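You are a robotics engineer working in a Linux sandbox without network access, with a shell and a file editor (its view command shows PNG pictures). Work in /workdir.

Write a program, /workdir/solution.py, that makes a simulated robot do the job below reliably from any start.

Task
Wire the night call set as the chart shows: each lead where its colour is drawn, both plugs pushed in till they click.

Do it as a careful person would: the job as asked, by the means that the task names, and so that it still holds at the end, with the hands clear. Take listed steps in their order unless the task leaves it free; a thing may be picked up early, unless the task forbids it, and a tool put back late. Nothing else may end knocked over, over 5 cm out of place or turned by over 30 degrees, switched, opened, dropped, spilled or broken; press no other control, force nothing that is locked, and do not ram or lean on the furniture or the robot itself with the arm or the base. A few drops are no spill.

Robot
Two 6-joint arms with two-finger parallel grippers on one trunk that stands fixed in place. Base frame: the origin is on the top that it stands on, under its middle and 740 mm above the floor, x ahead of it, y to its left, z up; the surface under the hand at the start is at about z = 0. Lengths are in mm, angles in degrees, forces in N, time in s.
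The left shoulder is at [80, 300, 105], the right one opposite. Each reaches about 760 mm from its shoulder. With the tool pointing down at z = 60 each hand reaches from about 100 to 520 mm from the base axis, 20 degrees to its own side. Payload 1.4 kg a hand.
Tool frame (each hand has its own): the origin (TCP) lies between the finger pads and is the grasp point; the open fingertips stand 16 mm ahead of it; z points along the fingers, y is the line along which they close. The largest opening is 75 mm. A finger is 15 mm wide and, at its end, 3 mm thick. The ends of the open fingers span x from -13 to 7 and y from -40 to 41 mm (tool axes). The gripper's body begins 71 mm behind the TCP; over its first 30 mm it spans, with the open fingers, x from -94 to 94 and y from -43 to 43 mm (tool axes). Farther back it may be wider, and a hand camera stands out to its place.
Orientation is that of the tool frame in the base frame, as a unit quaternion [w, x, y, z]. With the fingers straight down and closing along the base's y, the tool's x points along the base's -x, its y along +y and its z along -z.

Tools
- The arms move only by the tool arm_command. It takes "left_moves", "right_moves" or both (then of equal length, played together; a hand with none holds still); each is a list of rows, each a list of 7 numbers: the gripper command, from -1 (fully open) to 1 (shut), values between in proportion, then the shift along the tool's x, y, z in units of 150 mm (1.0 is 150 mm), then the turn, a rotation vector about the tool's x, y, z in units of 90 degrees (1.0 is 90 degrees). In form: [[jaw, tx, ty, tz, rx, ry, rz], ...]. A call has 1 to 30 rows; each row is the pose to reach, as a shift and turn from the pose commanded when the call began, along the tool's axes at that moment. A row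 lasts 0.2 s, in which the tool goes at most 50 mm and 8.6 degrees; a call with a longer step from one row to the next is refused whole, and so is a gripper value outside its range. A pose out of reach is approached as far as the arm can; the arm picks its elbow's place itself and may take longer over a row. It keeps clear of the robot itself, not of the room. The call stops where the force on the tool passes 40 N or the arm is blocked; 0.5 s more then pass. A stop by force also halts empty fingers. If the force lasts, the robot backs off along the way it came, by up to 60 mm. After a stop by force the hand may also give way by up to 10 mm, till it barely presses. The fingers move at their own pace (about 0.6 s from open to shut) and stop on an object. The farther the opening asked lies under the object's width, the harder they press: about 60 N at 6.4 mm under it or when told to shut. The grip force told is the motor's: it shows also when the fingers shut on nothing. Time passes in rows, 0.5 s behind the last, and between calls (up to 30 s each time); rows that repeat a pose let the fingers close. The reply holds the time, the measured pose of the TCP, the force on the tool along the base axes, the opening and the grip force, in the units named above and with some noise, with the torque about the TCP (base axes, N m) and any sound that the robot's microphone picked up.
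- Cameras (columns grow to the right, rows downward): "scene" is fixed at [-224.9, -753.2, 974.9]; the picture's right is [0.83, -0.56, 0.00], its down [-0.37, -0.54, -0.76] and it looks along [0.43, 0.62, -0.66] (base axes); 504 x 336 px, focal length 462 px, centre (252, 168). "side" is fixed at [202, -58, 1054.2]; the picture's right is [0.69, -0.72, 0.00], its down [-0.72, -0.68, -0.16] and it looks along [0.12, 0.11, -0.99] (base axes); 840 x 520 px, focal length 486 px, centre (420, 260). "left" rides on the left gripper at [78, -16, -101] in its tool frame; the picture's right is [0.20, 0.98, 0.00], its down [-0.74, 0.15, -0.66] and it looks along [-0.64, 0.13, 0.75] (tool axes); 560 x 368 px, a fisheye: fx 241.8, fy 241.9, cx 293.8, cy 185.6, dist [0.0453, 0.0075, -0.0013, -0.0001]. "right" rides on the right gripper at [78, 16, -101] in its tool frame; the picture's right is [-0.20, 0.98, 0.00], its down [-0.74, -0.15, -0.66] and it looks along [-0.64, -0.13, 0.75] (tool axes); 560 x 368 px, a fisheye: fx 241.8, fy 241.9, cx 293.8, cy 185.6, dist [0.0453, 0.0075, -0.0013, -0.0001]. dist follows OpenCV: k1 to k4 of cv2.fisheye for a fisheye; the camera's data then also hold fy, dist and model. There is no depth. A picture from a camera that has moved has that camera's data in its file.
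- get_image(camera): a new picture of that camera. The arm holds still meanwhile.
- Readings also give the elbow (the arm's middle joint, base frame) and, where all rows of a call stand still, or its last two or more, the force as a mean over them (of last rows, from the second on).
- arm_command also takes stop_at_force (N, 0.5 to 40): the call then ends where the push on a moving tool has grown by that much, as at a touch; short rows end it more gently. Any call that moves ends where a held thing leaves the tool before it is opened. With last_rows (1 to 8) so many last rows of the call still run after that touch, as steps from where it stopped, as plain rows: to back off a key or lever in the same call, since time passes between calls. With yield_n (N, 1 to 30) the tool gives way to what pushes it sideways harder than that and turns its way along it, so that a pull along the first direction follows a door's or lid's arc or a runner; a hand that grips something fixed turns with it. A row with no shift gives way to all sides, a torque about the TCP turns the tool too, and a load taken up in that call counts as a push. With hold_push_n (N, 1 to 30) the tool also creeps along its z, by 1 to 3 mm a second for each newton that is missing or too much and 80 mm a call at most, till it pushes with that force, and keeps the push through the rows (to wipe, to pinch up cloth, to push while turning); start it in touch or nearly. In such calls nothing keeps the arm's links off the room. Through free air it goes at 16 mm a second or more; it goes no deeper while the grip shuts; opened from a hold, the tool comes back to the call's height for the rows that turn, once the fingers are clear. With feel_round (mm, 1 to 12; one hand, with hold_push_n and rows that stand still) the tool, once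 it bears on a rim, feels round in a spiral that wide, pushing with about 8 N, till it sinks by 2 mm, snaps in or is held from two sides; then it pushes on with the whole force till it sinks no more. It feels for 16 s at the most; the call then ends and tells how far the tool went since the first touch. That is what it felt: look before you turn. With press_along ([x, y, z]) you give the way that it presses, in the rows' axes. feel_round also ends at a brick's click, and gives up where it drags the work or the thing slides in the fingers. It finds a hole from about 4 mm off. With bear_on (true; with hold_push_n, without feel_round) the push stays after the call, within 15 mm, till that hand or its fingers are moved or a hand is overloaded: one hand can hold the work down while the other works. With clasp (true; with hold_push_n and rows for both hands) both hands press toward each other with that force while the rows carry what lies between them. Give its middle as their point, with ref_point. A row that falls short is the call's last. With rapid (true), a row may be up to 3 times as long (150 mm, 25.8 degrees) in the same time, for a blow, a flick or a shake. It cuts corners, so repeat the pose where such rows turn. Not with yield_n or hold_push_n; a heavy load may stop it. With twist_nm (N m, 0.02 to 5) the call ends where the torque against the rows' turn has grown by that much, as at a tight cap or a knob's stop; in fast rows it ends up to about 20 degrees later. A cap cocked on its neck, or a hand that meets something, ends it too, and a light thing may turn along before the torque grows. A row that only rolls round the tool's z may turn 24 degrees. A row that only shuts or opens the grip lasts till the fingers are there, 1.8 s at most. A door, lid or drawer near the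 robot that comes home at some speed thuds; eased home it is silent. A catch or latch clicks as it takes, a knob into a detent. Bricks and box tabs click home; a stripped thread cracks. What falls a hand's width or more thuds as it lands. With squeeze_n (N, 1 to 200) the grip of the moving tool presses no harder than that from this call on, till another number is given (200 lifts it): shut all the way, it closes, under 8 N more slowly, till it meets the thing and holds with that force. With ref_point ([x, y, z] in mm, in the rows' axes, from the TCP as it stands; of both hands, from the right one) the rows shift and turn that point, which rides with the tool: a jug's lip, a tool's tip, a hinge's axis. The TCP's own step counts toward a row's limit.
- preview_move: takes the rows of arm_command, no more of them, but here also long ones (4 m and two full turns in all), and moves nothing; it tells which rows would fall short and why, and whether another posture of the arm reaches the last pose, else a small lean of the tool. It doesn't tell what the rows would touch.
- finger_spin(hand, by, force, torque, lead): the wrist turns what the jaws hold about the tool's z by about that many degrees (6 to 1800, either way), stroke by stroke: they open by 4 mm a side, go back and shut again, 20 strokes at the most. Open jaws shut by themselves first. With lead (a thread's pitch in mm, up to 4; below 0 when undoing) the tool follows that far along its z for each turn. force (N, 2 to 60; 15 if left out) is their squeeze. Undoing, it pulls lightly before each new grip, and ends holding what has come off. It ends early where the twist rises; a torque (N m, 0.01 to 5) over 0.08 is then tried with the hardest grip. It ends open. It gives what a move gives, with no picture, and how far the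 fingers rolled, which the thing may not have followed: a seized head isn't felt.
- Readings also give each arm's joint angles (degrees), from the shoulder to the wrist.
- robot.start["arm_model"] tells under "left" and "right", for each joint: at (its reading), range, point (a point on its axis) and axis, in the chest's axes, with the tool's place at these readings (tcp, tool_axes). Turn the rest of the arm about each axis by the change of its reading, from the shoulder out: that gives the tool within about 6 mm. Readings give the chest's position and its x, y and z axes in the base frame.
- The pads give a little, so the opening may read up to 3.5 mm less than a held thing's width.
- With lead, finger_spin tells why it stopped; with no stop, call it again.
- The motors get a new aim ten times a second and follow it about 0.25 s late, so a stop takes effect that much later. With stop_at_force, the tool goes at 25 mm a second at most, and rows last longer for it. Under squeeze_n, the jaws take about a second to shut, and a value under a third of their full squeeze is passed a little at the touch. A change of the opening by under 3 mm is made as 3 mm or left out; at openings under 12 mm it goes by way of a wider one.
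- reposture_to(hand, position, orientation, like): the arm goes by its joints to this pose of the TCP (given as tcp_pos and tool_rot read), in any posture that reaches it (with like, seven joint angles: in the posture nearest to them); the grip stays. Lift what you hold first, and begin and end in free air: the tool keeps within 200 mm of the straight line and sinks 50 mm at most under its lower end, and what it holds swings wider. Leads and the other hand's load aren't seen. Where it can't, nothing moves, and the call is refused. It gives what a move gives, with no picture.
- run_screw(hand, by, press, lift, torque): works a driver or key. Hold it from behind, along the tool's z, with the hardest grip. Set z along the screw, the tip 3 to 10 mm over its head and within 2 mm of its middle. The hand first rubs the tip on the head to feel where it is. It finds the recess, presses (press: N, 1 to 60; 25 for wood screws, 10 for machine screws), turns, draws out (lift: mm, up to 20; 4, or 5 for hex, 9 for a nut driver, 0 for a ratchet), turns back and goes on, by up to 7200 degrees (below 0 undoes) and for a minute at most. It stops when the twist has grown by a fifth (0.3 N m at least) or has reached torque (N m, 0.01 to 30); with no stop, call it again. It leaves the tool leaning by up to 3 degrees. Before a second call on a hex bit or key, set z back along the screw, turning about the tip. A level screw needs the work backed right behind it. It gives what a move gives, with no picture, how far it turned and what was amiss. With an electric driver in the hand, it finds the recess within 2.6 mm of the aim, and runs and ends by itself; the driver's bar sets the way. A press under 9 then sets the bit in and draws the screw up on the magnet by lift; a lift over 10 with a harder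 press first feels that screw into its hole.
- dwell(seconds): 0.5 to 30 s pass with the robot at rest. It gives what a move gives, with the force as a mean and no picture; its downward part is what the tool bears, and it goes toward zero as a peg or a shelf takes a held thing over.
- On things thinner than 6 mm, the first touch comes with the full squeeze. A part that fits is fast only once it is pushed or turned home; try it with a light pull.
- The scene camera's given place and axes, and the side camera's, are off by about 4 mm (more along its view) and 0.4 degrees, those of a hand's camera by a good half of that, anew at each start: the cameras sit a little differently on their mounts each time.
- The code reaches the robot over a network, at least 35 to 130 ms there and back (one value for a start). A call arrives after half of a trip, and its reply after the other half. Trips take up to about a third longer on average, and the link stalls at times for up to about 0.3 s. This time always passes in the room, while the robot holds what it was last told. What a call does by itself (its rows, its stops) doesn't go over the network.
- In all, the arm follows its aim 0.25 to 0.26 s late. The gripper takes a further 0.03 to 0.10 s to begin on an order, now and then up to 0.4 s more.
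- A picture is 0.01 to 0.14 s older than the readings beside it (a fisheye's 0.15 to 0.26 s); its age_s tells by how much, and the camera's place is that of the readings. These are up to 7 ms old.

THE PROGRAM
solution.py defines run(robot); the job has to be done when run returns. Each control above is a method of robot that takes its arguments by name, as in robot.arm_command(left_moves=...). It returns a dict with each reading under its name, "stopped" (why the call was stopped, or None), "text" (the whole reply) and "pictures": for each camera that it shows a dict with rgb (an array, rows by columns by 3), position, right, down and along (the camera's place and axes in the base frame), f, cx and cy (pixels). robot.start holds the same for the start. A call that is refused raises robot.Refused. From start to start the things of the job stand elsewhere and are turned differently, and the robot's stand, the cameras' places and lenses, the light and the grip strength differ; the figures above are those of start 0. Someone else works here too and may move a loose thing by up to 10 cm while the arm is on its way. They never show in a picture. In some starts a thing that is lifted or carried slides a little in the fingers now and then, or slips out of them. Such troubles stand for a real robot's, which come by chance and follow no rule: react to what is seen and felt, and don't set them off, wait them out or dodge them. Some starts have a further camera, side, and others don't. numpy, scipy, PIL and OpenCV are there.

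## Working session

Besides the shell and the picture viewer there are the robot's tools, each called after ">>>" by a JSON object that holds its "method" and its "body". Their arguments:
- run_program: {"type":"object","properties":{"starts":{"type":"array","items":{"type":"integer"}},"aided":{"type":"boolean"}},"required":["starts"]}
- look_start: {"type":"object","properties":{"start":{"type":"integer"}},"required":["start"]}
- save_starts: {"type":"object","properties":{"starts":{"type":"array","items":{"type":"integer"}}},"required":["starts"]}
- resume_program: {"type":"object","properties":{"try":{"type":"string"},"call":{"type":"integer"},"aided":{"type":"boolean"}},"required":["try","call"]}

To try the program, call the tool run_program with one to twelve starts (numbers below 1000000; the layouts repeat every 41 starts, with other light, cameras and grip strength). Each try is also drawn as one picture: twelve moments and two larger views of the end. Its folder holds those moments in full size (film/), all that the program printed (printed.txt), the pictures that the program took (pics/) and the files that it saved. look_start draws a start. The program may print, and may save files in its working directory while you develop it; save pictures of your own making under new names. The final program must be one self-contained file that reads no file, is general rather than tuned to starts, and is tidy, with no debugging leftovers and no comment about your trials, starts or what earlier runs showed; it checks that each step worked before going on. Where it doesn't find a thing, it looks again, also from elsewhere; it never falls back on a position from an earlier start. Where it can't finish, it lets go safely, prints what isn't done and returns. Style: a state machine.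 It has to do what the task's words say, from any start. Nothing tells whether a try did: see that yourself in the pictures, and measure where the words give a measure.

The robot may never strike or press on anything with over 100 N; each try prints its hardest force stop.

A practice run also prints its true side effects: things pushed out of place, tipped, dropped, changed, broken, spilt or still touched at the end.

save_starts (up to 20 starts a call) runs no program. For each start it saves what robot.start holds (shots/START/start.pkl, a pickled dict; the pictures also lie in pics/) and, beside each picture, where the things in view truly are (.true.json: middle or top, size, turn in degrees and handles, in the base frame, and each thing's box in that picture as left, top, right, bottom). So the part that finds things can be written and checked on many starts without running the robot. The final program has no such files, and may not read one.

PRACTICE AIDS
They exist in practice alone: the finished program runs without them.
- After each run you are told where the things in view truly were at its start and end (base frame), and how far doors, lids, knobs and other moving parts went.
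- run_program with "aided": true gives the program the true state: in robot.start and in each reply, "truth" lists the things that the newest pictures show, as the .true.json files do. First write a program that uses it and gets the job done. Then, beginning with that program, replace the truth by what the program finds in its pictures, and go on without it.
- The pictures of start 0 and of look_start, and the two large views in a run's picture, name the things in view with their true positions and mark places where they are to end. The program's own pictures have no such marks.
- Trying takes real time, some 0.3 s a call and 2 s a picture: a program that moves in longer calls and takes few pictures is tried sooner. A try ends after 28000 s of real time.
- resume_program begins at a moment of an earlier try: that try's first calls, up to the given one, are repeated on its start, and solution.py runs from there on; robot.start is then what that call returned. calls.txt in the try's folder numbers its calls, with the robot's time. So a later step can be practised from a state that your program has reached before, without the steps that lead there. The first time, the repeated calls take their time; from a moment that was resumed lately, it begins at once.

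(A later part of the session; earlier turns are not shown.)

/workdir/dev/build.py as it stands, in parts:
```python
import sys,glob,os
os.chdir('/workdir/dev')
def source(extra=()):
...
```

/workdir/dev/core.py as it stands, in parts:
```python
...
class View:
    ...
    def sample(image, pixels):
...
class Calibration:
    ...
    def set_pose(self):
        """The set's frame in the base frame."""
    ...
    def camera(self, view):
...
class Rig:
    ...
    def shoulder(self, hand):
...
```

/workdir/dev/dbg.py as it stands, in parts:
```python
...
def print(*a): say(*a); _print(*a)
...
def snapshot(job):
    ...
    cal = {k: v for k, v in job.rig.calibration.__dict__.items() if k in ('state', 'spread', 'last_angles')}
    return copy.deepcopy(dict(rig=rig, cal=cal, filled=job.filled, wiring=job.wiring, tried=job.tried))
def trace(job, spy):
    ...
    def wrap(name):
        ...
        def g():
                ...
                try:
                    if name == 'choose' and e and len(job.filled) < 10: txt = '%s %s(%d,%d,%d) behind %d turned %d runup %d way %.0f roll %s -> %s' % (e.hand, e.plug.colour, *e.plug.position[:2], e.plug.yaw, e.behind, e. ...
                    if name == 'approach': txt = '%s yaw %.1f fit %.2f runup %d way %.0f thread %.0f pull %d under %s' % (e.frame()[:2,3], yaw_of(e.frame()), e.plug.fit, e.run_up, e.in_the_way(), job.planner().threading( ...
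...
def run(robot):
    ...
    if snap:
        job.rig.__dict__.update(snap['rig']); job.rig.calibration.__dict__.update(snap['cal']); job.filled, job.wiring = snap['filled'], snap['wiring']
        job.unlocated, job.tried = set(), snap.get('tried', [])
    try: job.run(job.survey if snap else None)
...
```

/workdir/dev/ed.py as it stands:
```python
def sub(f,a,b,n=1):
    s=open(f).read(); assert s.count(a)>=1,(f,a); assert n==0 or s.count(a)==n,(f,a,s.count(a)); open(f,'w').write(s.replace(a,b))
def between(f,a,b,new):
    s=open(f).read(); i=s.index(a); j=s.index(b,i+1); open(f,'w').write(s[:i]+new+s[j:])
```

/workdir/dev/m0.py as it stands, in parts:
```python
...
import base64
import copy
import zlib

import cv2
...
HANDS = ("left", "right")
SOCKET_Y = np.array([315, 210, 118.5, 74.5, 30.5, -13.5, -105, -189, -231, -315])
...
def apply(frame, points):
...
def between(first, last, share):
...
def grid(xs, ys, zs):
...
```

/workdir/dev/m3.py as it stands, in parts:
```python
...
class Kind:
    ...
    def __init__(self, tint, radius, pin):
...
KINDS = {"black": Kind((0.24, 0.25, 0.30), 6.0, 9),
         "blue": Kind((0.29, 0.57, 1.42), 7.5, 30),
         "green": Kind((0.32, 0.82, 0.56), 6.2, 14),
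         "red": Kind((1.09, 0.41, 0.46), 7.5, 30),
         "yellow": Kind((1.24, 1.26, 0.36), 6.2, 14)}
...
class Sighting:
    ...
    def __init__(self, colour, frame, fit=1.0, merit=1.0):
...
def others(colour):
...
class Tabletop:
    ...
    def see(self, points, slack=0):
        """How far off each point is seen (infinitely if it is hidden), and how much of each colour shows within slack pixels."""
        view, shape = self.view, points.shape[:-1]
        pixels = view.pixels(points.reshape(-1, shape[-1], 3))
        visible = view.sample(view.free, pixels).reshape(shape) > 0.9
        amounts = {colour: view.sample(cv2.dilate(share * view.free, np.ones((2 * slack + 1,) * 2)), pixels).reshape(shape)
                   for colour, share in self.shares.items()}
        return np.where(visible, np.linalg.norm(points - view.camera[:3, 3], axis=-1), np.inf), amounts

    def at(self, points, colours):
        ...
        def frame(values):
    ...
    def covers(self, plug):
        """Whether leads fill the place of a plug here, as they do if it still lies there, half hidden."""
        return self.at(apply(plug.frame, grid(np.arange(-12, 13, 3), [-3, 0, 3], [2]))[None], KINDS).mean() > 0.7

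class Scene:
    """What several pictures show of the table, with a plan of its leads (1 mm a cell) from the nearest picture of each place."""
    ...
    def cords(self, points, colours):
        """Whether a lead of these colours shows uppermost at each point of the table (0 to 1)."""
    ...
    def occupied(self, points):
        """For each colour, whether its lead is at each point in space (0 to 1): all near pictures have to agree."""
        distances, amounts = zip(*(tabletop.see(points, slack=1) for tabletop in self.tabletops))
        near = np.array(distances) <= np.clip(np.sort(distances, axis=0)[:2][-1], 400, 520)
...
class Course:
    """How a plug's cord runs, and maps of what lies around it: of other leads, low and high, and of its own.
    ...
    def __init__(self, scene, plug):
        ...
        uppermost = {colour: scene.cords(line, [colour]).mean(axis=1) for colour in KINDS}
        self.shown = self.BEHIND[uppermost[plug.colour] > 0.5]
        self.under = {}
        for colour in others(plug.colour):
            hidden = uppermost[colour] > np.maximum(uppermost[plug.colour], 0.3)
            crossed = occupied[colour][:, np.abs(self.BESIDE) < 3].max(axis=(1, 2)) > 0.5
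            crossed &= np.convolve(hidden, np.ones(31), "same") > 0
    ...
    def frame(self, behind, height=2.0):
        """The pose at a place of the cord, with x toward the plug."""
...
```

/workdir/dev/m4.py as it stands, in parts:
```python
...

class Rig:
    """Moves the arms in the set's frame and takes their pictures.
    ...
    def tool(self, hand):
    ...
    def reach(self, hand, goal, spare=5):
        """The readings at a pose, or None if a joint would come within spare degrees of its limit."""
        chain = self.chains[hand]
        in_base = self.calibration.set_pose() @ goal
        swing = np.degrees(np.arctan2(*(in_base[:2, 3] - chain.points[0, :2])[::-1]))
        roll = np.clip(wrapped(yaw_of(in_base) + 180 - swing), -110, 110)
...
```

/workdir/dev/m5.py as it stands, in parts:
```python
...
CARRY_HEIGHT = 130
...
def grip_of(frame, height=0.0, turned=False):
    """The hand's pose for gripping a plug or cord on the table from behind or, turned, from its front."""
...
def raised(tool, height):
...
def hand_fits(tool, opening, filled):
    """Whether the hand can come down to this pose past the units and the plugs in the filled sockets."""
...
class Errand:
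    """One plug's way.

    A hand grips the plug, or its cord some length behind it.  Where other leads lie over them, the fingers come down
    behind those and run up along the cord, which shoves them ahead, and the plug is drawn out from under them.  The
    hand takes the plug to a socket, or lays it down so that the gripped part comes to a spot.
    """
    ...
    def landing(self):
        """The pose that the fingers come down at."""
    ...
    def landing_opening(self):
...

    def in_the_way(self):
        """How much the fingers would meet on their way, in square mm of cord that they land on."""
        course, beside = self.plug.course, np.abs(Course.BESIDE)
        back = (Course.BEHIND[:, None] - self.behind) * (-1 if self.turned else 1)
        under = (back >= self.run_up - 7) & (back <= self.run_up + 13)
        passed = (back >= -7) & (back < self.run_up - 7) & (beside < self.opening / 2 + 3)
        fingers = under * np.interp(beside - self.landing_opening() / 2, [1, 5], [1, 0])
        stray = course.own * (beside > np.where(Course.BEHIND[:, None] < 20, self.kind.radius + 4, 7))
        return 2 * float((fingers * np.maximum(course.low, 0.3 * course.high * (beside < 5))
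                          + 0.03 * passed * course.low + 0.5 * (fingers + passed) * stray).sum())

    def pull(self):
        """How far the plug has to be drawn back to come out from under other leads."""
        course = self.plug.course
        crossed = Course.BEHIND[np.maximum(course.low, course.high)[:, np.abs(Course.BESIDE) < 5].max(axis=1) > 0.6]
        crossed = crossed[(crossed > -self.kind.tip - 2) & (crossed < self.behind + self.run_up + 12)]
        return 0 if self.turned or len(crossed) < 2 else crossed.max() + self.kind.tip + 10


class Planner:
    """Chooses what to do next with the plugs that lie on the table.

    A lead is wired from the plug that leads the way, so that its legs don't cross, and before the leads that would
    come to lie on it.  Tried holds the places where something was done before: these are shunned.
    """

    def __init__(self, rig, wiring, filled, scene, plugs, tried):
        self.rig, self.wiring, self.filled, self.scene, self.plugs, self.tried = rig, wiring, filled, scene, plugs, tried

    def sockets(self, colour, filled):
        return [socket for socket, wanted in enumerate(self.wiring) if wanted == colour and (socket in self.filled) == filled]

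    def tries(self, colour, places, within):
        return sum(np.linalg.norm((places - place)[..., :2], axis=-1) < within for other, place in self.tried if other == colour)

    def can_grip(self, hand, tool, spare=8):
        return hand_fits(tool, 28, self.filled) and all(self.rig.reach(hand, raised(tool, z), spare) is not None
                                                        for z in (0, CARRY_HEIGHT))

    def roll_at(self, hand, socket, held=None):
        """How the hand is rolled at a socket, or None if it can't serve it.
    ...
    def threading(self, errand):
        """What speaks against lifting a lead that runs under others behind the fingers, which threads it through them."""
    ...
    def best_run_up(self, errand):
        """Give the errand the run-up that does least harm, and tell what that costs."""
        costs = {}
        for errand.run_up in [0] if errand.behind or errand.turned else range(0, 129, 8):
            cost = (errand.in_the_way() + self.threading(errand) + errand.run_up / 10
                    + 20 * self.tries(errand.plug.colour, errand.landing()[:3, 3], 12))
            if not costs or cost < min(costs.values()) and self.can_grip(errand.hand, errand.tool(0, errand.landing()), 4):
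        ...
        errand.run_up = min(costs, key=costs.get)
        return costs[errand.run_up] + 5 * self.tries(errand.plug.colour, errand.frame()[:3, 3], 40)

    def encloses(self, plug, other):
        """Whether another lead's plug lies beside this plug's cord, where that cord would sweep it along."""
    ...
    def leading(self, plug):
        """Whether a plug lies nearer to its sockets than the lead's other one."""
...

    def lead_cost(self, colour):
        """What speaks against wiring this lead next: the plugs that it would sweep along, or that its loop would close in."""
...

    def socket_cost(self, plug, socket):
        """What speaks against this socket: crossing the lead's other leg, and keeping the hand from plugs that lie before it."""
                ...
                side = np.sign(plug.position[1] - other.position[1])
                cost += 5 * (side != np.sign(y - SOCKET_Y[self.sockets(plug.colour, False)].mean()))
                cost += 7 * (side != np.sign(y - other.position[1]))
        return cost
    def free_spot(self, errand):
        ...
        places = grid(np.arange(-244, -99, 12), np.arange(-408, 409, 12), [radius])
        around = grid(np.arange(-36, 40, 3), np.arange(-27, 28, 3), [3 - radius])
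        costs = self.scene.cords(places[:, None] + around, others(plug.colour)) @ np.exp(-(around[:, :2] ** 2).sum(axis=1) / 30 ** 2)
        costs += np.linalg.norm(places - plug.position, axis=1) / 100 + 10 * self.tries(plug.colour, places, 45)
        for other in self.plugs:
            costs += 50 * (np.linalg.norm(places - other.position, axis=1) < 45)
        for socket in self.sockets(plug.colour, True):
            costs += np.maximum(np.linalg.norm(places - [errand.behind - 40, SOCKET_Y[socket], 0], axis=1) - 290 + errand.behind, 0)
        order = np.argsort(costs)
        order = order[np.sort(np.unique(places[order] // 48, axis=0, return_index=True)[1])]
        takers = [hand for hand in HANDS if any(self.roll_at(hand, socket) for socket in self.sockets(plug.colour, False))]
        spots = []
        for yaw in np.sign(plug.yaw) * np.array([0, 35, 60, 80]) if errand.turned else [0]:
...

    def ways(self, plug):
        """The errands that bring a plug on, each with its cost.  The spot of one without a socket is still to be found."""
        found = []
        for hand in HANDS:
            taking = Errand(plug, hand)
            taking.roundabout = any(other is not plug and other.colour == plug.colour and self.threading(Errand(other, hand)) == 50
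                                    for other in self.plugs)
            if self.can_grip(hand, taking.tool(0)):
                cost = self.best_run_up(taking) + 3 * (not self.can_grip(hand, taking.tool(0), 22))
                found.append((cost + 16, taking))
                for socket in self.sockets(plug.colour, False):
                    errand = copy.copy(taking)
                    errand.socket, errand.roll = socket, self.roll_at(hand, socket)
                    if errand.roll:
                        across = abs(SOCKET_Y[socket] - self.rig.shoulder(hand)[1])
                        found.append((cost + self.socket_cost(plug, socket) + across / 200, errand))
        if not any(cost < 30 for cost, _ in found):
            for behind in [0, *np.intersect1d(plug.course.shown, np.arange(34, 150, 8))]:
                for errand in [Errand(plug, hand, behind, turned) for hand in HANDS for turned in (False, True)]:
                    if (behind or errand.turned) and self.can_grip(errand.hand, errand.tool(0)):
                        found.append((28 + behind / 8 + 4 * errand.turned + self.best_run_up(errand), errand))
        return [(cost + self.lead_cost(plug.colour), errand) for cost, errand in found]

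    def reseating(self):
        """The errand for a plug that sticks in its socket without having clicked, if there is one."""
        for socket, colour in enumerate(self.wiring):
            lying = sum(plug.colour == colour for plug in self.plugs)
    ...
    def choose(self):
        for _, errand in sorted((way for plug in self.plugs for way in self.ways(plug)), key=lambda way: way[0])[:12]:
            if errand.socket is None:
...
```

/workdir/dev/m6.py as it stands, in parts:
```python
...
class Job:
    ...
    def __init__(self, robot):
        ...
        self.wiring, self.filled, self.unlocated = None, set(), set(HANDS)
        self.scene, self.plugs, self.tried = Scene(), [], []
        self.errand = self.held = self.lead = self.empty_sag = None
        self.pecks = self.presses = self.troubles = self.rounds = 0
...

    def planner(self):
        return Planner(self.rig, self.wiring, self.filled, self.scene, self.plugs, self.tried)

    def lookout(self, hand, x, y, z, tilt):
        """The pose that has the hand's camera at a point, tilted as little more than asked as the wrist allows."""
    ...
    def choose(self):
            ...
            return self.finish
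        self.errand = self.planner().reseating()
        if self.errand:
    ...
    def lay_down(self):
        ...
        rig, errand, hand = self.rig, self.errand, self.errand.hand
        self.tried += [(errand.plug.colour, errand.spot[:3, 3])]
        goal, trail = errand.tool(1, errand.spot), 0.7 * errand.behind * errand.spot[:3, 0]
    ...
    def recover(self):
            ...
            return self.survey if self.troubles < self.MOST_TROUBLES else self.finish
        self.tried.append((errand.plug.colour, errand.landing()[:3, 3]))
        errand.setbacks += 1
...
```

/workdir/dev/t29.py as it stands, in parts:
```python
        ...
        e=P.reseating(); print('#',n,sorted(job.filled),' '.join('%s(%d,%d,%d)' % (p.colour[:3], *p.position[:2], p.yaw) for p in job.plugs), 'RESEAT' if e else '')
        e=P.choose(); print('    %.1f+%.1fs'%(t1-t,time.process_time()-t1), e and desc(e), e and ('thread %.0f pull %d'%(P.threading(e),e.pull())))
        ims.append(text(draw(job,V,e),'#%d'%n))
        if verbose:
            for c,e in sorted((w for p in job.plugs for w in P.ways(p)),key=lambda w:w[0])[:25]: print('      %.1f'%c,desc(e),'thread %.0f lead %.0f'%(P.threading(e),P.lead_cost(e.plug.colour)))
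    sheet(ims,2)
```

```bash
cd /workdir/dev; cat > /tmp/ed1.py <<'E'
import sys; sys.path.insert(0,'/workdir/dev')
from ed import *
sub('m0.py','import copy\n','import copy\nimport itertools\n')
sub('m3.py','''how much of each colour shows within slack pixels."""
        view, shape = self.view, points.shape[:-1]
        pixels = view.pixels(points.reshape(-1, shape[-1], 3))
        visible = view.sample(view.free, pixels).reshape(shape) > 0.9
        amounts = {colour: view.sample(cv2.dilate(share * view.free, np.ones((2 * slack + 1,) * 2)), pixels).reshape(shape)
                   for colour, share in self.shares.items()}
        return np.where(visible, np.linalg.norm(points - view.camera[:3, 3], axis=-1), np.inf), amounts
''','''how much of each colour shows within about slack of it."""
        view, shape = self.view, points.shape[:-1]
        pixels, distances = view.pixels(points.reshape(-1, shape[-1], 3)), np.linalg.norm(points - view.camera[:3, 3], axis=-1)
        visible = view.sample(view.free, pixels).reshape(shape) > 0.9
        window = np.ones((2 * round(slack * view.focal[0] / np.median(distances)) + 1,) * 2)
        amounts = {colour: view.sample(cv2.dilate(share * view.free, window), pixels).reshape(shape)
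                   for colour, share in self.shares.items()}
        return np.where(visible, distances, np.inf), amounts
''')
sub('m3.py','tabletop.see(points, slack=1)','tabletop.see(points, slack=1.5)')
sub('m3.py','KINDS).mean() > 0.7','KINDS).mean() > 0.4')
sub('m3.py','''        self.shown = self.BEHIND[uppermost[plug.colour] > 0.5]
''','''        self.shown = self.BEHIND[uppermost[plug.colour] > 0.5]
        self.lying = np.intersect1d(self.shown, self.BEHIND[self.own[:, np.abs(self.BESIDE) < 3].max(axis=1) > 0.5])
''')
sub('m4.py','''        """The readings at a pose, or None if a joint would come within spare degrees of its limit."""
        chain = self.chains[hand]
        in_base = self.calibration.set_pose() @ goal
''','''        """The readings at a pose, or None if a joint would come within spare degrees of its limit or the camera meet the robot."""
        chain = self.chains[hand]
        in_base = self.calibration.set_pose() @ goal
        rear = apply(in_base, CAMERA_REAR)
        ahead, beside, _ = rear - chain.points[0]
        if rear[2] < 150 and (np.hypot(ahead / 80, beside / 145) < 1 or ahead < -25 or np.hypot(*rear[:2]) < 75):
            return None
''')
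sub('m4.py','''class Rig:''','''CAMERA_REAR = (96, 0, -101)


class Rig:''')
between('m5.py','    def in_the_way(self):','class Planner:','''    def in_the_way(self):
        """How much the fingers would meet on their way, in square mm of cord that they land on or that would jam before them."""
        course, beside = self.plug.course, np.abs(Course.BESIDE)
        back = (Course.BEHIND[:, None] - self.behind) * (-1 if self.turned else 1)
        under = (back >= self.run_up - 7) & (back <= self.run_up + 13)
        passed = (back >= -7) & (back < self.run_up - 7) & (beside < self.opening / 2 + 3)
        fingers = under * np.interp(beside - self.landing_opening() / 2, [1, 5], [1, 0])
        stray = course.own * (beside > np.where(Course.BEHIND[:, None] < 20, self.kind.radius + 5, 8))
        return 2 * float((fingers * np.maximum(course.low, 0.3 * course.high * (beside < 5))
                          + 0.2 * passed * course.low + 0.5 * (fingers + passed) * stray).sum())

    def crossing(self):
        """The hindmost place before the fingers where another lead crosses the plug or its cord, or None."""
        course = self.plug.course
        crossed = Course.BEHIND[np.maximum(course.low, course.high)[:, np.abs(Course.BESIDE) < 4].max(axis=1) > 0.6]
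        crossed = crossed[(crossed > -self.kind.tip - 2) & (crossed < self.behind + self.run_up + 12)]
        return None if self.turned or len(crossed) < 2 else crossed.max()

    def pull(self):
        """How far the plug has to be drawn back to come out from under other leads."""
        return 0 if self.crossing() is None else self.crossing() + self.kind.tip + 10


def depth_in_loop(ys, places):
    """How far places lie inside the loop that a lead makes between sockets at these ys."""
    half = np.ptp(ys) / 2
    across = np.abs(places[..., 1] - ys.mean()) / (half + 18)
    return places[..., 0] + np.sqrt(205 ** 2 - half ** 2) * (1 - across ** np.interp(half, [45, 110], [4, 2.2]))


''')
sub('m5.py','''    A hand grips the plug, or its cord some length behind it.  Where other leads lie over them, the fingers come down
    behind those and run up along the cord, which shoves them ahead, and the plug is drawn out from under them.  The
    hand takes the plug to a socket, or lays it down so that the gripped part comes to a spot.''','''    A hand grips the plug, or its cord some length behind it.  Where other leads hang over the plug, the fingers come
    down behind those and run up along the cord, which shoves them ahead.  The hand draws the plug out from under other
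    leads, and takes it to a socket, or lays it down so that the gripped part comes to a spot.''')
sub('m5.py','''    A lead is wired from the plug that leads the way, so that its legs don't cross, and before the leads that would
    come to lie on it.  Tried holds the places where something was done before: these are shunned.''','''    One lead is wired at a time, in the order that leaves the fewest plugs under other leads, and from the plug that
    leads the way, so that its legs don't cross.  Tried holds the places where something was done before: these are shunned.''')
sub('m5.py','''    def sockets(self, colour, filled):
        return [socket for socket, wanted in enumerate(self.wiring) if wanted == colour and (socket in self.filled) == filled]
''','''    def sockets(self, colour, filled=None):
        return [socket for socket, wanted in enumerate(self.wiring) if wanted == colour and filled in (None, socket in self.filled)]
''')
sub('m5.py','''        return hand_fits(tool, 28, self.filled) and all(self.rig.reach(hand, raised(tool, z), spare) is not None
                                                        for z in (0, CARRY_HEIGHT))''','''        return all(self.rig.reach(hand, raised(tool, z), spare) is not None for z in (0, 105)) and hand_fits(tool, 28, self.filled)''')
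sub('m5.py','range(0, 129, 8)','range(0, 57, 8)')
sub('m5.py','errand.run_up / 10','errand.run_up / 5')
sub('m5.py','+ 5 * self.tries(errand.plug.colour, errand.frame()[:3, 3], 40)','+ 8 * self.tries(errand.plug.colour, errand.frame()[:3, 3], 40)')
between('m5.py','    def lead_cost(self, colour):','    def socket_cost(','''    def piled(self, colour, colours):
        """Whether a lead lies on or under one of these."""
        return any(len(plug.course.under[other]) for plug in self.plugs for other in others(plug.colour)
                   if {plug.colour, other} - {colour} <= set(colours) and colour in (plug.colour, other))

    def order_costs(self):
        """For each lead, what speaks against the best of the orders that begin with it."""
        colours, places = [colour for colour in KINDS if any(plug.colour == colour for plug in self.plugs)], np.arange(0, 161, 16)
        begun = [colour for colour in colours if self.sockets(colour, True)]
        costs = dict.fromkeys(itertools.permutations(colours), 0.0)
        for plug in self.plugs:
            frames = [plug.course.frame(behind) for behind in places]
            in_reach = np.array([any(self.can_grip(hand, grip_of(frame)) for hand in HANDS) for frame in frames])
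            depths = {colour: depth_in_loop(SOCKET_Y[self.sockets(colour)], np.array(frames)[:, :3, 3]) for colour in colours}
            for order in costs:
                earlier, later = order[:order.index(plug.colour)], order[order.index(plug.colour) + 1:]
                if earlier:
                    depth = np.max([depths[colour] for colour in earlier], axis=0)
                    first = next(rank for rank, colour in enumerate(earlier) if depths[colour][0] >= min(depth[0], 0))
                    stuck = not np.any(in_reach & (depth < -15))
                    costs[order] += np.interp(depth[0], [-25, 15], [0, 1]) * (
                        1.5 + self.leading(plug) * (2 + 8 * stuck) + 4 * self.piled(plug.colour, order[first + 1:]))
                costs[order] += sum(np.interp(plug.course.under[colour].min(initial=999), [90, 170, 250], [20, 4, 0]) for colour in later)
                costs[order] += sum(2 for other in self.plugs if other.colour in later and self.encloses(plug, other))
        return {colour: -50 if colour in begun else
                min(min(cost for order, cost in costs.items() if order[0] == colour) - min(costs.values()), 10) * 3 for colour in colours}

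''')
sub('m5.py','cost += 7 * (side','cost += 10 * (side')
sub('m5.py','''        around = grid(np.arange(-36, 40, 3), np.arange(-27, 28, 3), [3 - radius])
        costs = self.scene.cords(places[:, None] + around, others(plug.colour)) @ np.exp(-(around[:, :2] ** 2).sum(axis=1) / 30 ** 2)
''','''        around = grid(np.arange(-36 - errand.behind, 40, 3), np.arange(-27, 28, 3), [3 - radius])
        weights = np.maximum(np.exp(-(around[:, :2] ** 2).sum(axis=1) / 30 ** 2), 0.3 * (around[:, 0] < 0) * (np.abs(around[:, 1]) < 15))
        costs = self.scene.cords(places[:, None] + around, others(plug.colour)) @ weights
''')
sub('m5.py','''        for socket in self.sockets(plug.colour, True):
            costs += np.maximum(np.linalg.norm(places''','''        if errand.crossing() is not None:
            drawn = np.linalg.norm(places - [errand.behind, 0, 0] - plug.course.frame(errand.crossing())[:3, 3], axis=1)
            costs += 0.3 * np.maximum(errand.behind + errand.kind.tip + 20 - drawn, 0)
        for socket in self.sockets(plug.colour, True):
            costs += np.maximum(np.linalg.norm(places''')
between('m5.py','        if not any(cost < 30 for cost','    def reseating(','''        if not any(cost < 22 for cost, _ in found):
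            for behind in [0, *np.intersect1d(plug.course.lying, np.arange(34, 180, 8))]:
                for errand in [Errand(plug, hand, behind, turned) for hand in HANDS for turned in (False, True)]:
                    if (behind or errand.turned) and self.can_grip(errand.hand, errand.tool(0), 5):
                        found.append((20 + behind / 16 + 10 * errand.turned + self.best_run_up(errand), errand))
        return found

''')
sub('m5.py','''        for _, errand in sorted((way for plug in self.plugs for way in self.ways(plug)), key=lambda way: way[0])[:12]:''','''        lead_costs = self.order_costs()
        ways = [(cost + lead_costs[plug.colour], errand) for plug in self.plugs for cost, errand in self.ways(plug)]
        for _, errand in sorted(ways, key=lambda way: way[0])[:12]:''')
sub('t29.py',"""            for c,e in sorted((w for p in job.plugs for w in P.ways(p)),key=lambda w:w[0])[:25]: print('      %.1f'%c,desc(e),'thread %.0f lead %.0f'%(P.threading(e),P.lead_cost(e.plug.colour)))""",
"""            O=P.order_costs()
            for c,e in sorted(((c+O[e.plug.colour],e) for p in job.plugs for c,e in P.ways(p)),key=lambda w:w[0])[:12]: print('      %.1f'%c,desc(e),'thread %.0f'%(P.threading(e)))""")
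sub('t29.py',"        e=P.choose(); print(","        print('    ',{c:round(float(v),1) for c,v in P.order_costs().items()}, {p.colour[:3]+'%d'%p.position[1]:{c[:3]:(int(u.min()),int(u.max())) for c,u in p.course.under.items() if len(u)} for p in job.plugs if any(map(len,p.course.under.values()))})\n        e=P.choose(); print(")
E
python3 /tmp/ed1.py; python3 t29.py 018_start17 2 98 276 354 545 653; cp /tmp/a.png /tmp/b.png; python3 t29.py 018_start16 2 83 130 396
```

```text
# 2 [] bla(-62,-59,3) bla(-52,-127,5) blu(-171,-92,-13) blu(-191,-162,-16) gre(-57,264,-15) gre(-74,199,-15) red(-128,144,10) red(-117,78,10) yel(-117,-289,-29) yel(-83,-229,-29) 
     {'black': 0.0, 'blue': 22.8, 'green': 30.0, 'red': 30.0, 'yellow': 6.0} {'bla-59': {'blu': (148, 188)}, 'blu-162': {'bla': (-20, -18)}}
    4.6+0.9s left black(-62,-59,3) behind 0 turned 0 runup 0 way 0 round 0 roll -38 -> 0 thread 1 pull 0
# 98 [8, 9] bla(-63,-59,3) bla(-52,-127,5) blu(-191,-162,-16) blu(-171,-92,-13) gre(-57,264,-15) gre(-74,199,-15) red(-128,144,10) red(-116,77,10) 
     {'black': 30.0, 'blue': 0.0, 'green': 30.0, 'red': 30.0} {'bla-59': {'blu': (160, 172)}}
    3.3+0.6s left blue(-171,-92,-13) behind 0 turned 0 runup 0 way 0 round 0 roll -38 -> 1 thread 0 pull 0
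# 276 [4, 5, 6, 7, 8, 9] bla(-62,-59,5) bla(-52,-127,6) blu(-191,-162,-16) blu(-171,-94,-13) 
     {'black': 30.0, 'blue': 0.0} {'bla-59': {'blu': (160, 174), 'gre': (98, 108), 'red': (128, 140)}, 'bla-127': {'gre': (76, 92)}, 'blu-94': {'gre': (-10, 4)}}
    2.1+0.7s left blue(-191,-162,-16) behind 66 turned 0 runup 0 way 0 round 0 roll None -> (array([-250.,   24.]), 0) thread 0 pull 0
# 354 [2, 4, 5, 6, 7, 8, 9] bla(-59,-58,0) bla(-52,-127,5) blu(-172,-91,-21) 
     {'black': 0.0, 'blue': -50.0} {'bla-58': {'blu': (146, 154), 'gre': (98, 110), 'red': (136, 146)}, 'bla-127': {'gre': (76, 92)}, 'blu-91': {'bla': (-22, -22), 'red': (-20, 48)}}
    1.6+0.6s left blue(-172,-91,-21) behind 82 turned 0 runup 0 way 0 round 0 roll None -> (array([-242.,   96.]), 0) thread 0 pull 109
# 545 [2, 4, 5, 6, 7, 8, 9] bla(-143,-196,-15) bla(-73,-61,5) blu(-173,-90,-94) 
     {'black': 30.0, 'blue': -50.0} {'bla-61': {'blu': (92, 108), 'gre': (86, 98), 'red': (118, 128)}, 'blu-90': {'red': (-2, 74)}}
    1.8+0.4s left blue(-173,-90,-94) behind 82 turned 0 runup 0 way 0 round 0 roll None -> (array([-242.,  120.]), 0) thread 0 pull 125
# 653 [2, 3, 4, 5, 6, 7, 8, 9] bla(-79,-66,-25) blu(-157,-101,-85) 
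     {'black': -50.0, 'blue': -50.0} {'bla-66': {'blu': (92, 110), 'gre': (68, 72), 'red': (74, 82)}, 'blu-101': {'bla': (128, 140), 'gre': (-34, 54), 'red': (-4, 66)}}
    1.5+1.5s left black(-79,-66,-25) behind 130 turned 0 runup 0 way 3 round 0 roll None -> (array([-230.,  144.]), 0) thread 0 pull 146
# 2 [] bla(-61,-110,23) bla(-88,-48,24) blu(-197,-100,20) blu(-170,-157,18) gre(-69,216,15) gre(-50,150,16) red(-152,147,25) red(-122,85,25) yel(-146,-217,-23) yel(-175,-279,-20) 
     {'black': 4.5, 'blue': 30.0, 'green': 0.0, 'red': 30.0, 'yellow': 30.0} {'bla-110': {'blu': (100, 106)}, 'blu-100': {'bla': (36, 58)}, 'blu-157': {'bla': (40, 60)}, 'red147': {'gre': (82, 90)}, 'yel-217': {'blu': (88, 124)}, 'yel-279': {'blu': (146, 182)}}
    3.3+1.2s left green(-50,150,16) behind 0 turned 0 runup 0 way 0 round 0 roll -38 -> 7 thread 0 pull 0
# 83 [8, 9] bla(-88,-49,24) bla(-60,-110,24) blu(-196,-100,20) blu(-168,-159,23) gre(-69,215,15) gre(-51,150,16) red(-151,147,25) red(-121,85,25) 
     {'black': 4.5, 'blue': 30.0, 'green': 0.0, 'red': 30.0} {'blu-100': {'bla': (38, 48)}, 'blu-159': {'bla': (40, 56)}, 'red147': {'gre': (84, 90)}}
    3.3+0.8s left green(-51,150,16) behind 0 turned 0 runup 0 way 0 round 0 roll -38 -> 7 thread 0 pull 0
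# 130 [6, 8, 9] bla(-88,-49,24) bla(-60,-110,24) blu(-196,-100,20) blu(-169,-159,23) gre(-68,216,15) gre(-51,149,19) red(-156,147,73) 
     {'black': 30.0, 'blue': 30.0, 'green': 0.0, 'red': -50.0} {'bla-49': {'red': (74, 98)}, 'bla-110': {'red': (-44, -12)}, 'blu-100': {'bla': (32, 48)}, 'blu-159': {'bla': (48, 54)}, 'red147': {'gre': (38, 46)}}
    3.0+0.9s right red(-156,147,73) behind 66 turned 0 runup 0 way 0 round 0 roll None -> (array([-238.,  -12.]), 0) thread 0 pull 103
# 396 [4, 5, 6, 7, 8, 9] bla(-89,-47,29) bla(-61,-112,23) blu(-194,-112,10) blu(-168,-159,23) 
     {'black': 0.0, 'blue': 30.0} {'bla-47': {'gre': (-30, 10), 'red': (108, 116)}, 'bla-112': {'gre': (2, 38), 'red': (-46, -10)}, 'blu-112': {'bla': (40, 48)}, 'blu-159': {'bla': (48, 60)}}
    2.0+0.7s right black(-61,-112,23) behind 0 turned 0 runup 48 way 1 round 1 roll 30 -> 3 thread 0 pull 72
```

```bash
cd /workdir/dev; cat > /tmp/ed1.py <<'E'
import sys; sys.path.insert(0,'/workdir/dev')
from ed import *
sub('m3.py',"""            hidden = uppermost[colour] > np.maximum(uppermost[plug.colour], 0.3)
""","""            hidden = (uppermost[colour] > np.maximum(uppermost[plug.colour], 0.3)) & (self.BEHIND > -plug.kind.half + 2)
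""")
sub('m5.py','[90, 170, 250], [20, 4, 0]','[90, 190, 250], [24, 10, 0]')
sub('m5.py','cost += 10 * (side','cost += 30 * (side')
sub('m5.py','cost += 5 * (side','cost += 22 * (side')
sub('m5.py','''so that its legs don't cross.  Tried holds the places where something was done before: these are shunned.''',
'''so that its legs don't cross.  The places where a grip has failed or a plug was laid before are shunned.''')
between('m5.py','    def __init__(self, rig, wiring, filled','    def sockets(','''    def __init__(self, job):
        self.rig, self.wiring, self.filled, self.scene, self.plugs = job.rig, job.wiring, job.filled, job.scene, job.plugs
        self.failed, self.laid = job.failed, job.laid

''')
between('m5.py','    def tries(self','    def can_grip','')
sub('m5.py','''def depth_in_loop(''','''def count_near(marks, places, within):
    """How many of the marks lie near each of the places."""
    return sum(np.linalg.norm((places - mark)[..., :2], axis=-1) < within for mark in marks)


def depth_in_loop(''')
sub('m5.py','20 * self.tries(errand.plug.colour, errand.landing()[:3, 3], 12)','12 * count_near(failed, errand.landing()[:3, 3], 12)')
sub('m5.py','8 * self.tries(errand.plug.colour, errand.frame()[:3, 3], 40)','8 * count_near(failed, errand.frame()[:3, 3], 40)')
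sub('m5.py','''        costs = {}
        for errand.run_up''','''        costs, failed = {}, self.failed[errand.plug.colour]
        for errand.run_up''')
sub('m5.py','10 * self.tries(plug.colour, places, 45)','10 * count_near(self.laid[plug.colour], places, 45)')
sub('m5.py','''            costs += 50 * (np.linalg.norm(places - other.position, axis=1) < 45)
''','''            costs += 50 * (np.linalg.norm(places - other.position, axis=1) < 45)
            if other.colour == plug.colour:
                costs += 10 * ((places - other.position)[:, 1] * (plug.position - other.position)[1] < 0)
''')
sub('m5.py','''        takers = [hand for hand in HANDS if any(self.roll_at(hand, socket) for socket in self.sockets(plug.colour, False))]
''','''        socket = min(self.sockets(plug.colour, False), key=lambda socket: self.socket_cost(plug, socket))
        takers = [hand for hand in HANDS if self.roll_at(hand, socket)] or HANDS
''')
between('m5.py','    def ways(self, plug):','    def reseating(','''    def ways(self, plug):
        """The errands that bring a plug on, each with its cost.  The spot of one without a socket is still to be found."""
        found, easiest = [], np.inf
        detour = 19 + 4 * len(self.laid[plug.colour]) + 8 * (not self.leading(plug))
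        for hand in HANDS:
            taking = Errand(plug, hand)
            taking.roundabout = any(other is not plug and other.colour == plug.colour and self.threading(Errand(other, hand)) == 50
                                    for other in self.plugs)
            if self.can_grip(hand, taking.tool(0)):
                cost = self.best_run_up(taking) + 3 * (not self.can_grip(hand, taking.tool(0), 22))
                easiest = min(easiest, cost)
                found.append((cost + detour, taking))
                for socket in self.sockets(plug.colour, False):
                    errand = copy.copy(taking)
                    errand.socket, errand.roll = socket, self.roll_at(hand, socket)
                    if errand.roll:
                        across = abs(SOCKET_Y[socket] - self.rig.shoulder(hand)[1])
                        found.append((cost + self.socket_cost(plug, socket) + across / 200, errand))
        if easiest > 15:
            for behind in [0, *np.intersect1d(plug.course.lying, np.arange(34, 180, 8))]:
                for errand in [Errand(plug, hand, behind, turned) for hand in HANDS for turned in (False, True)]:
                    if (behind or errand.turned) and self.can_grip(errand.hand, errand.tool(0), 5):
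                        found.append((detour + behind / 25 + 10 * errand.turned + self.best_run_up(errand), errand))
        return found

''')
between('m6.py','    def planner(self):','    def lookout','')
sub('m6.py','self.planner()','Planner(self)',0)
sub('m6.py','''        self.scene, self.plugs, self.tried = Scene(), [], []
''','''        self.scene, self.plugs = Scene(), []
        self.failed, self.laid = {colour: [] for colour in KINDS}, {colour: [] for colour in KINDS}
''')
sub('m6.py','self.tried += [(errand.plug.colour, errand.spot[:3, 3])]','self.laid[errand.plug.colour].append(errand.spot[:3, 3] + errand.behind * errand.spot[:3, 0])')
sub('m6.py','self.tried.append((errand.plug.colour, errand.landing()[:3, 3]))','self.failed[errand.plug.colour].append(errand.landing()[:3, 3])')
sub('dbg.py','job.planner()','Planner(job)',0)
sub('dbg.py','tried=job.tried','failed=job.failed, laid=job.laid')
sub('dbg.py',"job.unlocated, job.tried = set(), snap.get('tried', [])","job.unlocated, job.failed, job.laid = set(), snap.get('failed', job.failed), snap.get('laid', job.laid)")
sub('t29.py','job.planner()','Planner(job)',0)
E
python3 /tmp/ed1.py; python3 t29.py 018_start17 2 276 354 | cut -c1-250;  python3 t29.py 018_start16 2 130 396| cut -c1-250; python3 t29.py 017_start17 203 240 280 -v| cut -c1-250
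```

```text
# 2 [] bla(-62,-59,3) bla(-52,-127,5) blu(-171,-92,-13) blu(-191,-162,-16) gre(-57,264,-15) gre(-74,199,-15) red(-128,144,10) red(-117,78,10) yel(-117,-289,-29) yel(-83,-229,-29) 
     {'black': 30.0, 'blue': 0.0, 'green': 30.0, 'red': 30.0, 'yellow': 6.0} {'bla-59': {'blu': (148, 188)}}
    4.4+0.8s left blue(-171,-92,-13) behind 0 turned 0 runup 0 way 0 round 0 roll -38 -> 1 thread 0 pull 0
# 276 [4, 5, 6, 7, 8, 9] bla(-62,-59,5) bla(-52,-127,6) blu(-191,-162,-16) blu(-171,-94,-13) 
     {'black': 30.0, 'blue': 0.0} {'bla-59': {'blu': (160, 174), 'gre': (98, 108), 'red': (128, 140)}, 'bla-127': {'gre': (76, 92)}, 'blu-94': {'gre': (-10, 4)}}
    2.0+0.7s left blue(-171,-94,-13) behind 82 turned 0 runup 0 way 0 round 0 roll None -> (array([-254.,   72.]), 0) thread 0 pull 117
# 354 [2, 4, 5, 6, 7, 8, 9] bla(-59,-58,0) bla(-52,-127,5) blu(-172,-91,-21) 
     {'black': 30.0, 'blue': -50.0} {'bla-58': {'blu': (146, 154), 'gre': (98, 110), 'red': (136, 146)}, 'bla-127': {'gre': (76, 92)}, 'blu-91': {'red': (-20, 48)}}
    1.6+0.6s left blue(-172,-91,-21) behind 82 turned 0 runup 0 way 0 round 0 roll None -> (array([-242.,   96.]), 0) thread 0 pull 109
# 2 [] bla(-61,-110,23) bla(-88,-48,24) blu(-197,-100,20) blu(-170,-157,18) gre(-69,216,15) gre(-50,150,16) red(-152,147,25) red(-122,85,25) yel(-146,-217,-23) yel(-175,-279,-20) 
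     {'black': 4.5, 'blue': 30.0, 'green': 0.0, 'red': 30.0, 'yellow': 30.0} {'bla-110': {'blu': (100, 106)}, 'blu-100': {'bla': (36, 58)}, 'blu-157': {'bla': (40, 60)}, 'red147': {'gre': (82, 90)}, 'yel-217': {'blu': (88, 124)}, 'yel-279': {'blu': (
    3.8+1.4s left green(-50,150,16) behind 0 turned 0 runup 0 way 0 round 0 roll -38 -> 7 thread 0 pull 0
# 130 [6, 8, 9] bla(-88,-49,24) bla(-60,-110,24) blu(-196,-100,20) blu(-169,-159,23) gre(-68,216,15) gre(-51,149,19) red(-156,147,73) 
     {'black': 30.0, 'blue': 30.0, 'green': 0.0, 'red': -50.0} {'bla-49': {'red': (74, 98)}, 'blu-100': {'bla': (32, 48)}, 'blu-159': {'bla': (48, 54)}, 'red147': {'gre': (38, 46)}}
    3.6+1.0s right red(-156,147,73) behind 66 turned 0 runup 0 way 0 round 0 roll None -> (array([-238.,  -12.]), 0) thread 0 pull 103
# 396 [4, 5, 6, 7, 8, 9] bla(-89,-47,29) bla(-61,-112,23) blu(-194,-112,10) blu(-168,-159,23) 
     {'black': 0.0, 'blue': 30.0} {'bla-47': {'red': (108, 116)}, 'bla-112': {'gre': (2, 38)}, 'blu-112': {'bla': (40, 48)}, 'blu-159': {'bla': (48, 60)}}
    2.6+0.8s right black(-61,-112,23) behind 0 turned 0 runup 48 way 1 round 1 roll None -> (array([-100., -180.]), 0) thread 0 pull 72
# 203 [0, 1, 2, 3, 8, 9] gre(-57,264,-15) gre(-75,199,-15) red(-113,79,10) red(-128,144,10) 
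     {'green': 0.0, 'red': 0.0} {'gre264': {'bla': (34, 50)}, 'gre199': {'bla': (76, 84), 'blu': (-12, 28)}, 'red144': {'blu': (48, 62)}}
    1.6+0.7s right red(-113,79,10) behind 0 turned 0 runup 0 way 0 round 1 roll 38 -> 6 thread 0 pull 27
      1.0 right red(-113,79,10) behind 0 turned 0 runup 0 way 0 round 1 roll 38 -> 6 thread 0
      2.0 left red(-113,79,10) behind 0 turned 0 runup 0 way 0 round 1 roll -38 -> 6 thread 0
      19.0 left red(-113,79,10) behind 0 turned 0 runup 0 way 0 round 1 roll None -> None thread 0
      19.0 right red(-113,79,10) behind 0 turned 0 runup 0 way 0 round 1 roll None -> None thread 0
      22.9 left green(-75,199,-15) behind 98 turned 0 runup 0 way 0 round 0 roll None -> None thread 0
      23.2 left green(-75,199,-15) behind 106 turned 0 runup 0 way 0 round 0 roll None -> None thread 0
      23.4 right red(-113,79,10) behind 0 turned 0 runup 0 way 0 round 1 roll 38 -> 5 thread 0
      23.6 left red(-113,79,10) behind 0 turned 0 runup 0 way 0 round 1 roll -38 -> 5 thread 0
      27.0 left green(-75,199,-15) behind 90 turned 0 runup 0 way 4 round 0 roll None -> None thread 0
      29.6 left green(-57,264,-15) behind 66 turned 0 runup 0 way 0 round 0 roll None -> None thread 0
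      30.0 left green(-57,264,-15) behind 74 turned 0 runup 0 way 0 round 0 roll None -> None thread 0
      30.3 left green(-57,264,-15) behind 82 turned 0 runup 0 way 0 round 0 roll None -> None thread 0
# 240 [0, 1, 2, 3, 6, 8, 9] gre(-57,264,-15) gre(-75,199,-14) red(-125,129,63) 
     {'green': 0.0, 'red': -50.0} {'gre264': {'bla': (34, 52)}, 'gre199': {'bla': (76, 84), 'blu': (-12, 28)}, 'red129': {'blu': (6, 14)}}
    1.3+0.6s right red(-125,129,63) behind 0 turned 0 runup 24 way 2 round 0 roll 38 -> 5 thread 0 pull 69
      -41.7 right red(-125,129,63) behind 0 turned 0 runup 24 way 2 round 0 roll 38 -> 5 thread 0
      -24.1 right red(-125,129,63) behind 0 turned 0 runup 24 way 2 round 0 roll None -> None thread 0
      22.9 left green(-75,199,-14) behind 98 turned 0 runup 0 way 0 round 0 roll None -> None thread 0
      23.2 left green(-75,199,-14) behind 106 turned 0 runup 0 way 0 round 0 roll None -> None thread 0
      27.7 left green(-75,199,-14) behind 90 turned 0 runup 0 way 5 round 0 roll None -> None thread 0
      29.6 left green(-57,264,-15) behind 66 turned 0 runup 0 way 0 round 0 roll None -> None thread 0
      30.0 left green(-57,264,-15) behind 74 turned 0 runup 0 way 0 round 0 roll None -> None thread 0
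      30.3 left green(-57,264,-15) behind 82 turned 0 runup 0 way 0 round 0 roll None -> None thread 0
      30.6 left green(-57,264,-15) behind 90 turned 0 runup 0 way 0 round 0 roll None -> None thread 0
      30.9 left green(-57,264,-15) behind 98 turned 0 runup 0 way 0 round 0 roll None -> None thread 0
      31.2 left green(-57,264,-15) behind 106 turned 0 runup 0 way 0 round 0 roll None -> None thread 0
      31.6 left green(-57,264,-15) behind 114 turned 0 runup 0 way 0 round 0 roll None -> None thread 0
# 280 [0, 1, 2, 3, 5, 6, 8, 9] gre(-75,199,-15) gre(-57,264,-15) 
     {'green': 0.0} {'gre199': {'bla': (78, 86), 'blu': (-12, 48)}, 'gre264': {'bla': (34, 52)}}
    1.0+0.7s left green(-75,199,-15) behind 98 turned 0 runup 0 way 0 round 0 roll None -> (array([-198.,   60.]), 0) thread 0 pull 125
      22.9 left green(-75,199,-15) behind 98 turned 0 runup 0 way 0 round 0 roll None -> None thread 0
      23.2 left green(-75,199,-15) behind 106 turned 0 runup 0 way 0 round 0 roll None -> None thread 0
      29.6 left green(-57,264,-15) behind 66 turned 0 runup 0 way 0 round 0 roll None -> None thread 0
      30.0 left green(-57,264,-15) behind 74 turned 0 runup 0 way 0 round 0 roll None -> None thread 0
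      30.3 left green(-57,264,-15) behind 82 turned 0 runup 0 way 0 round 0 roll None -> None thread 0
      30.6 left green(-57,264,-15) behind 90 turned 0 runup 0 way 0 round 0 roll None -> None thread 0
      30.9 left green(-57,264,-15) behind 98 turned 0 runup 0 way 0 round 0 roll None -> None thread 0
      31.2 left green(-57,264,-15) behind 106 turned 0 runup 0 way 0 round 0 roll None -> None thread 0
      31.6 left green(-57,264,-15) behind 114 turned 0 runup 0 way 0 round 0 roll None -> None thread 0
      31.9 left green(-57,264,-15) behind 122 turned 0 runup 0 way 0 round 0 roll None -> None thread 0
      32.2 left green(-57,264,-15) behind 130 turned 0 runup 0 way 0 round 0 roll None -> None thread 0
      36.0 left green(-57,264,-15) behind 58 turned 0 runup 0 way 7 round 0 roll None -> None thread 0
```

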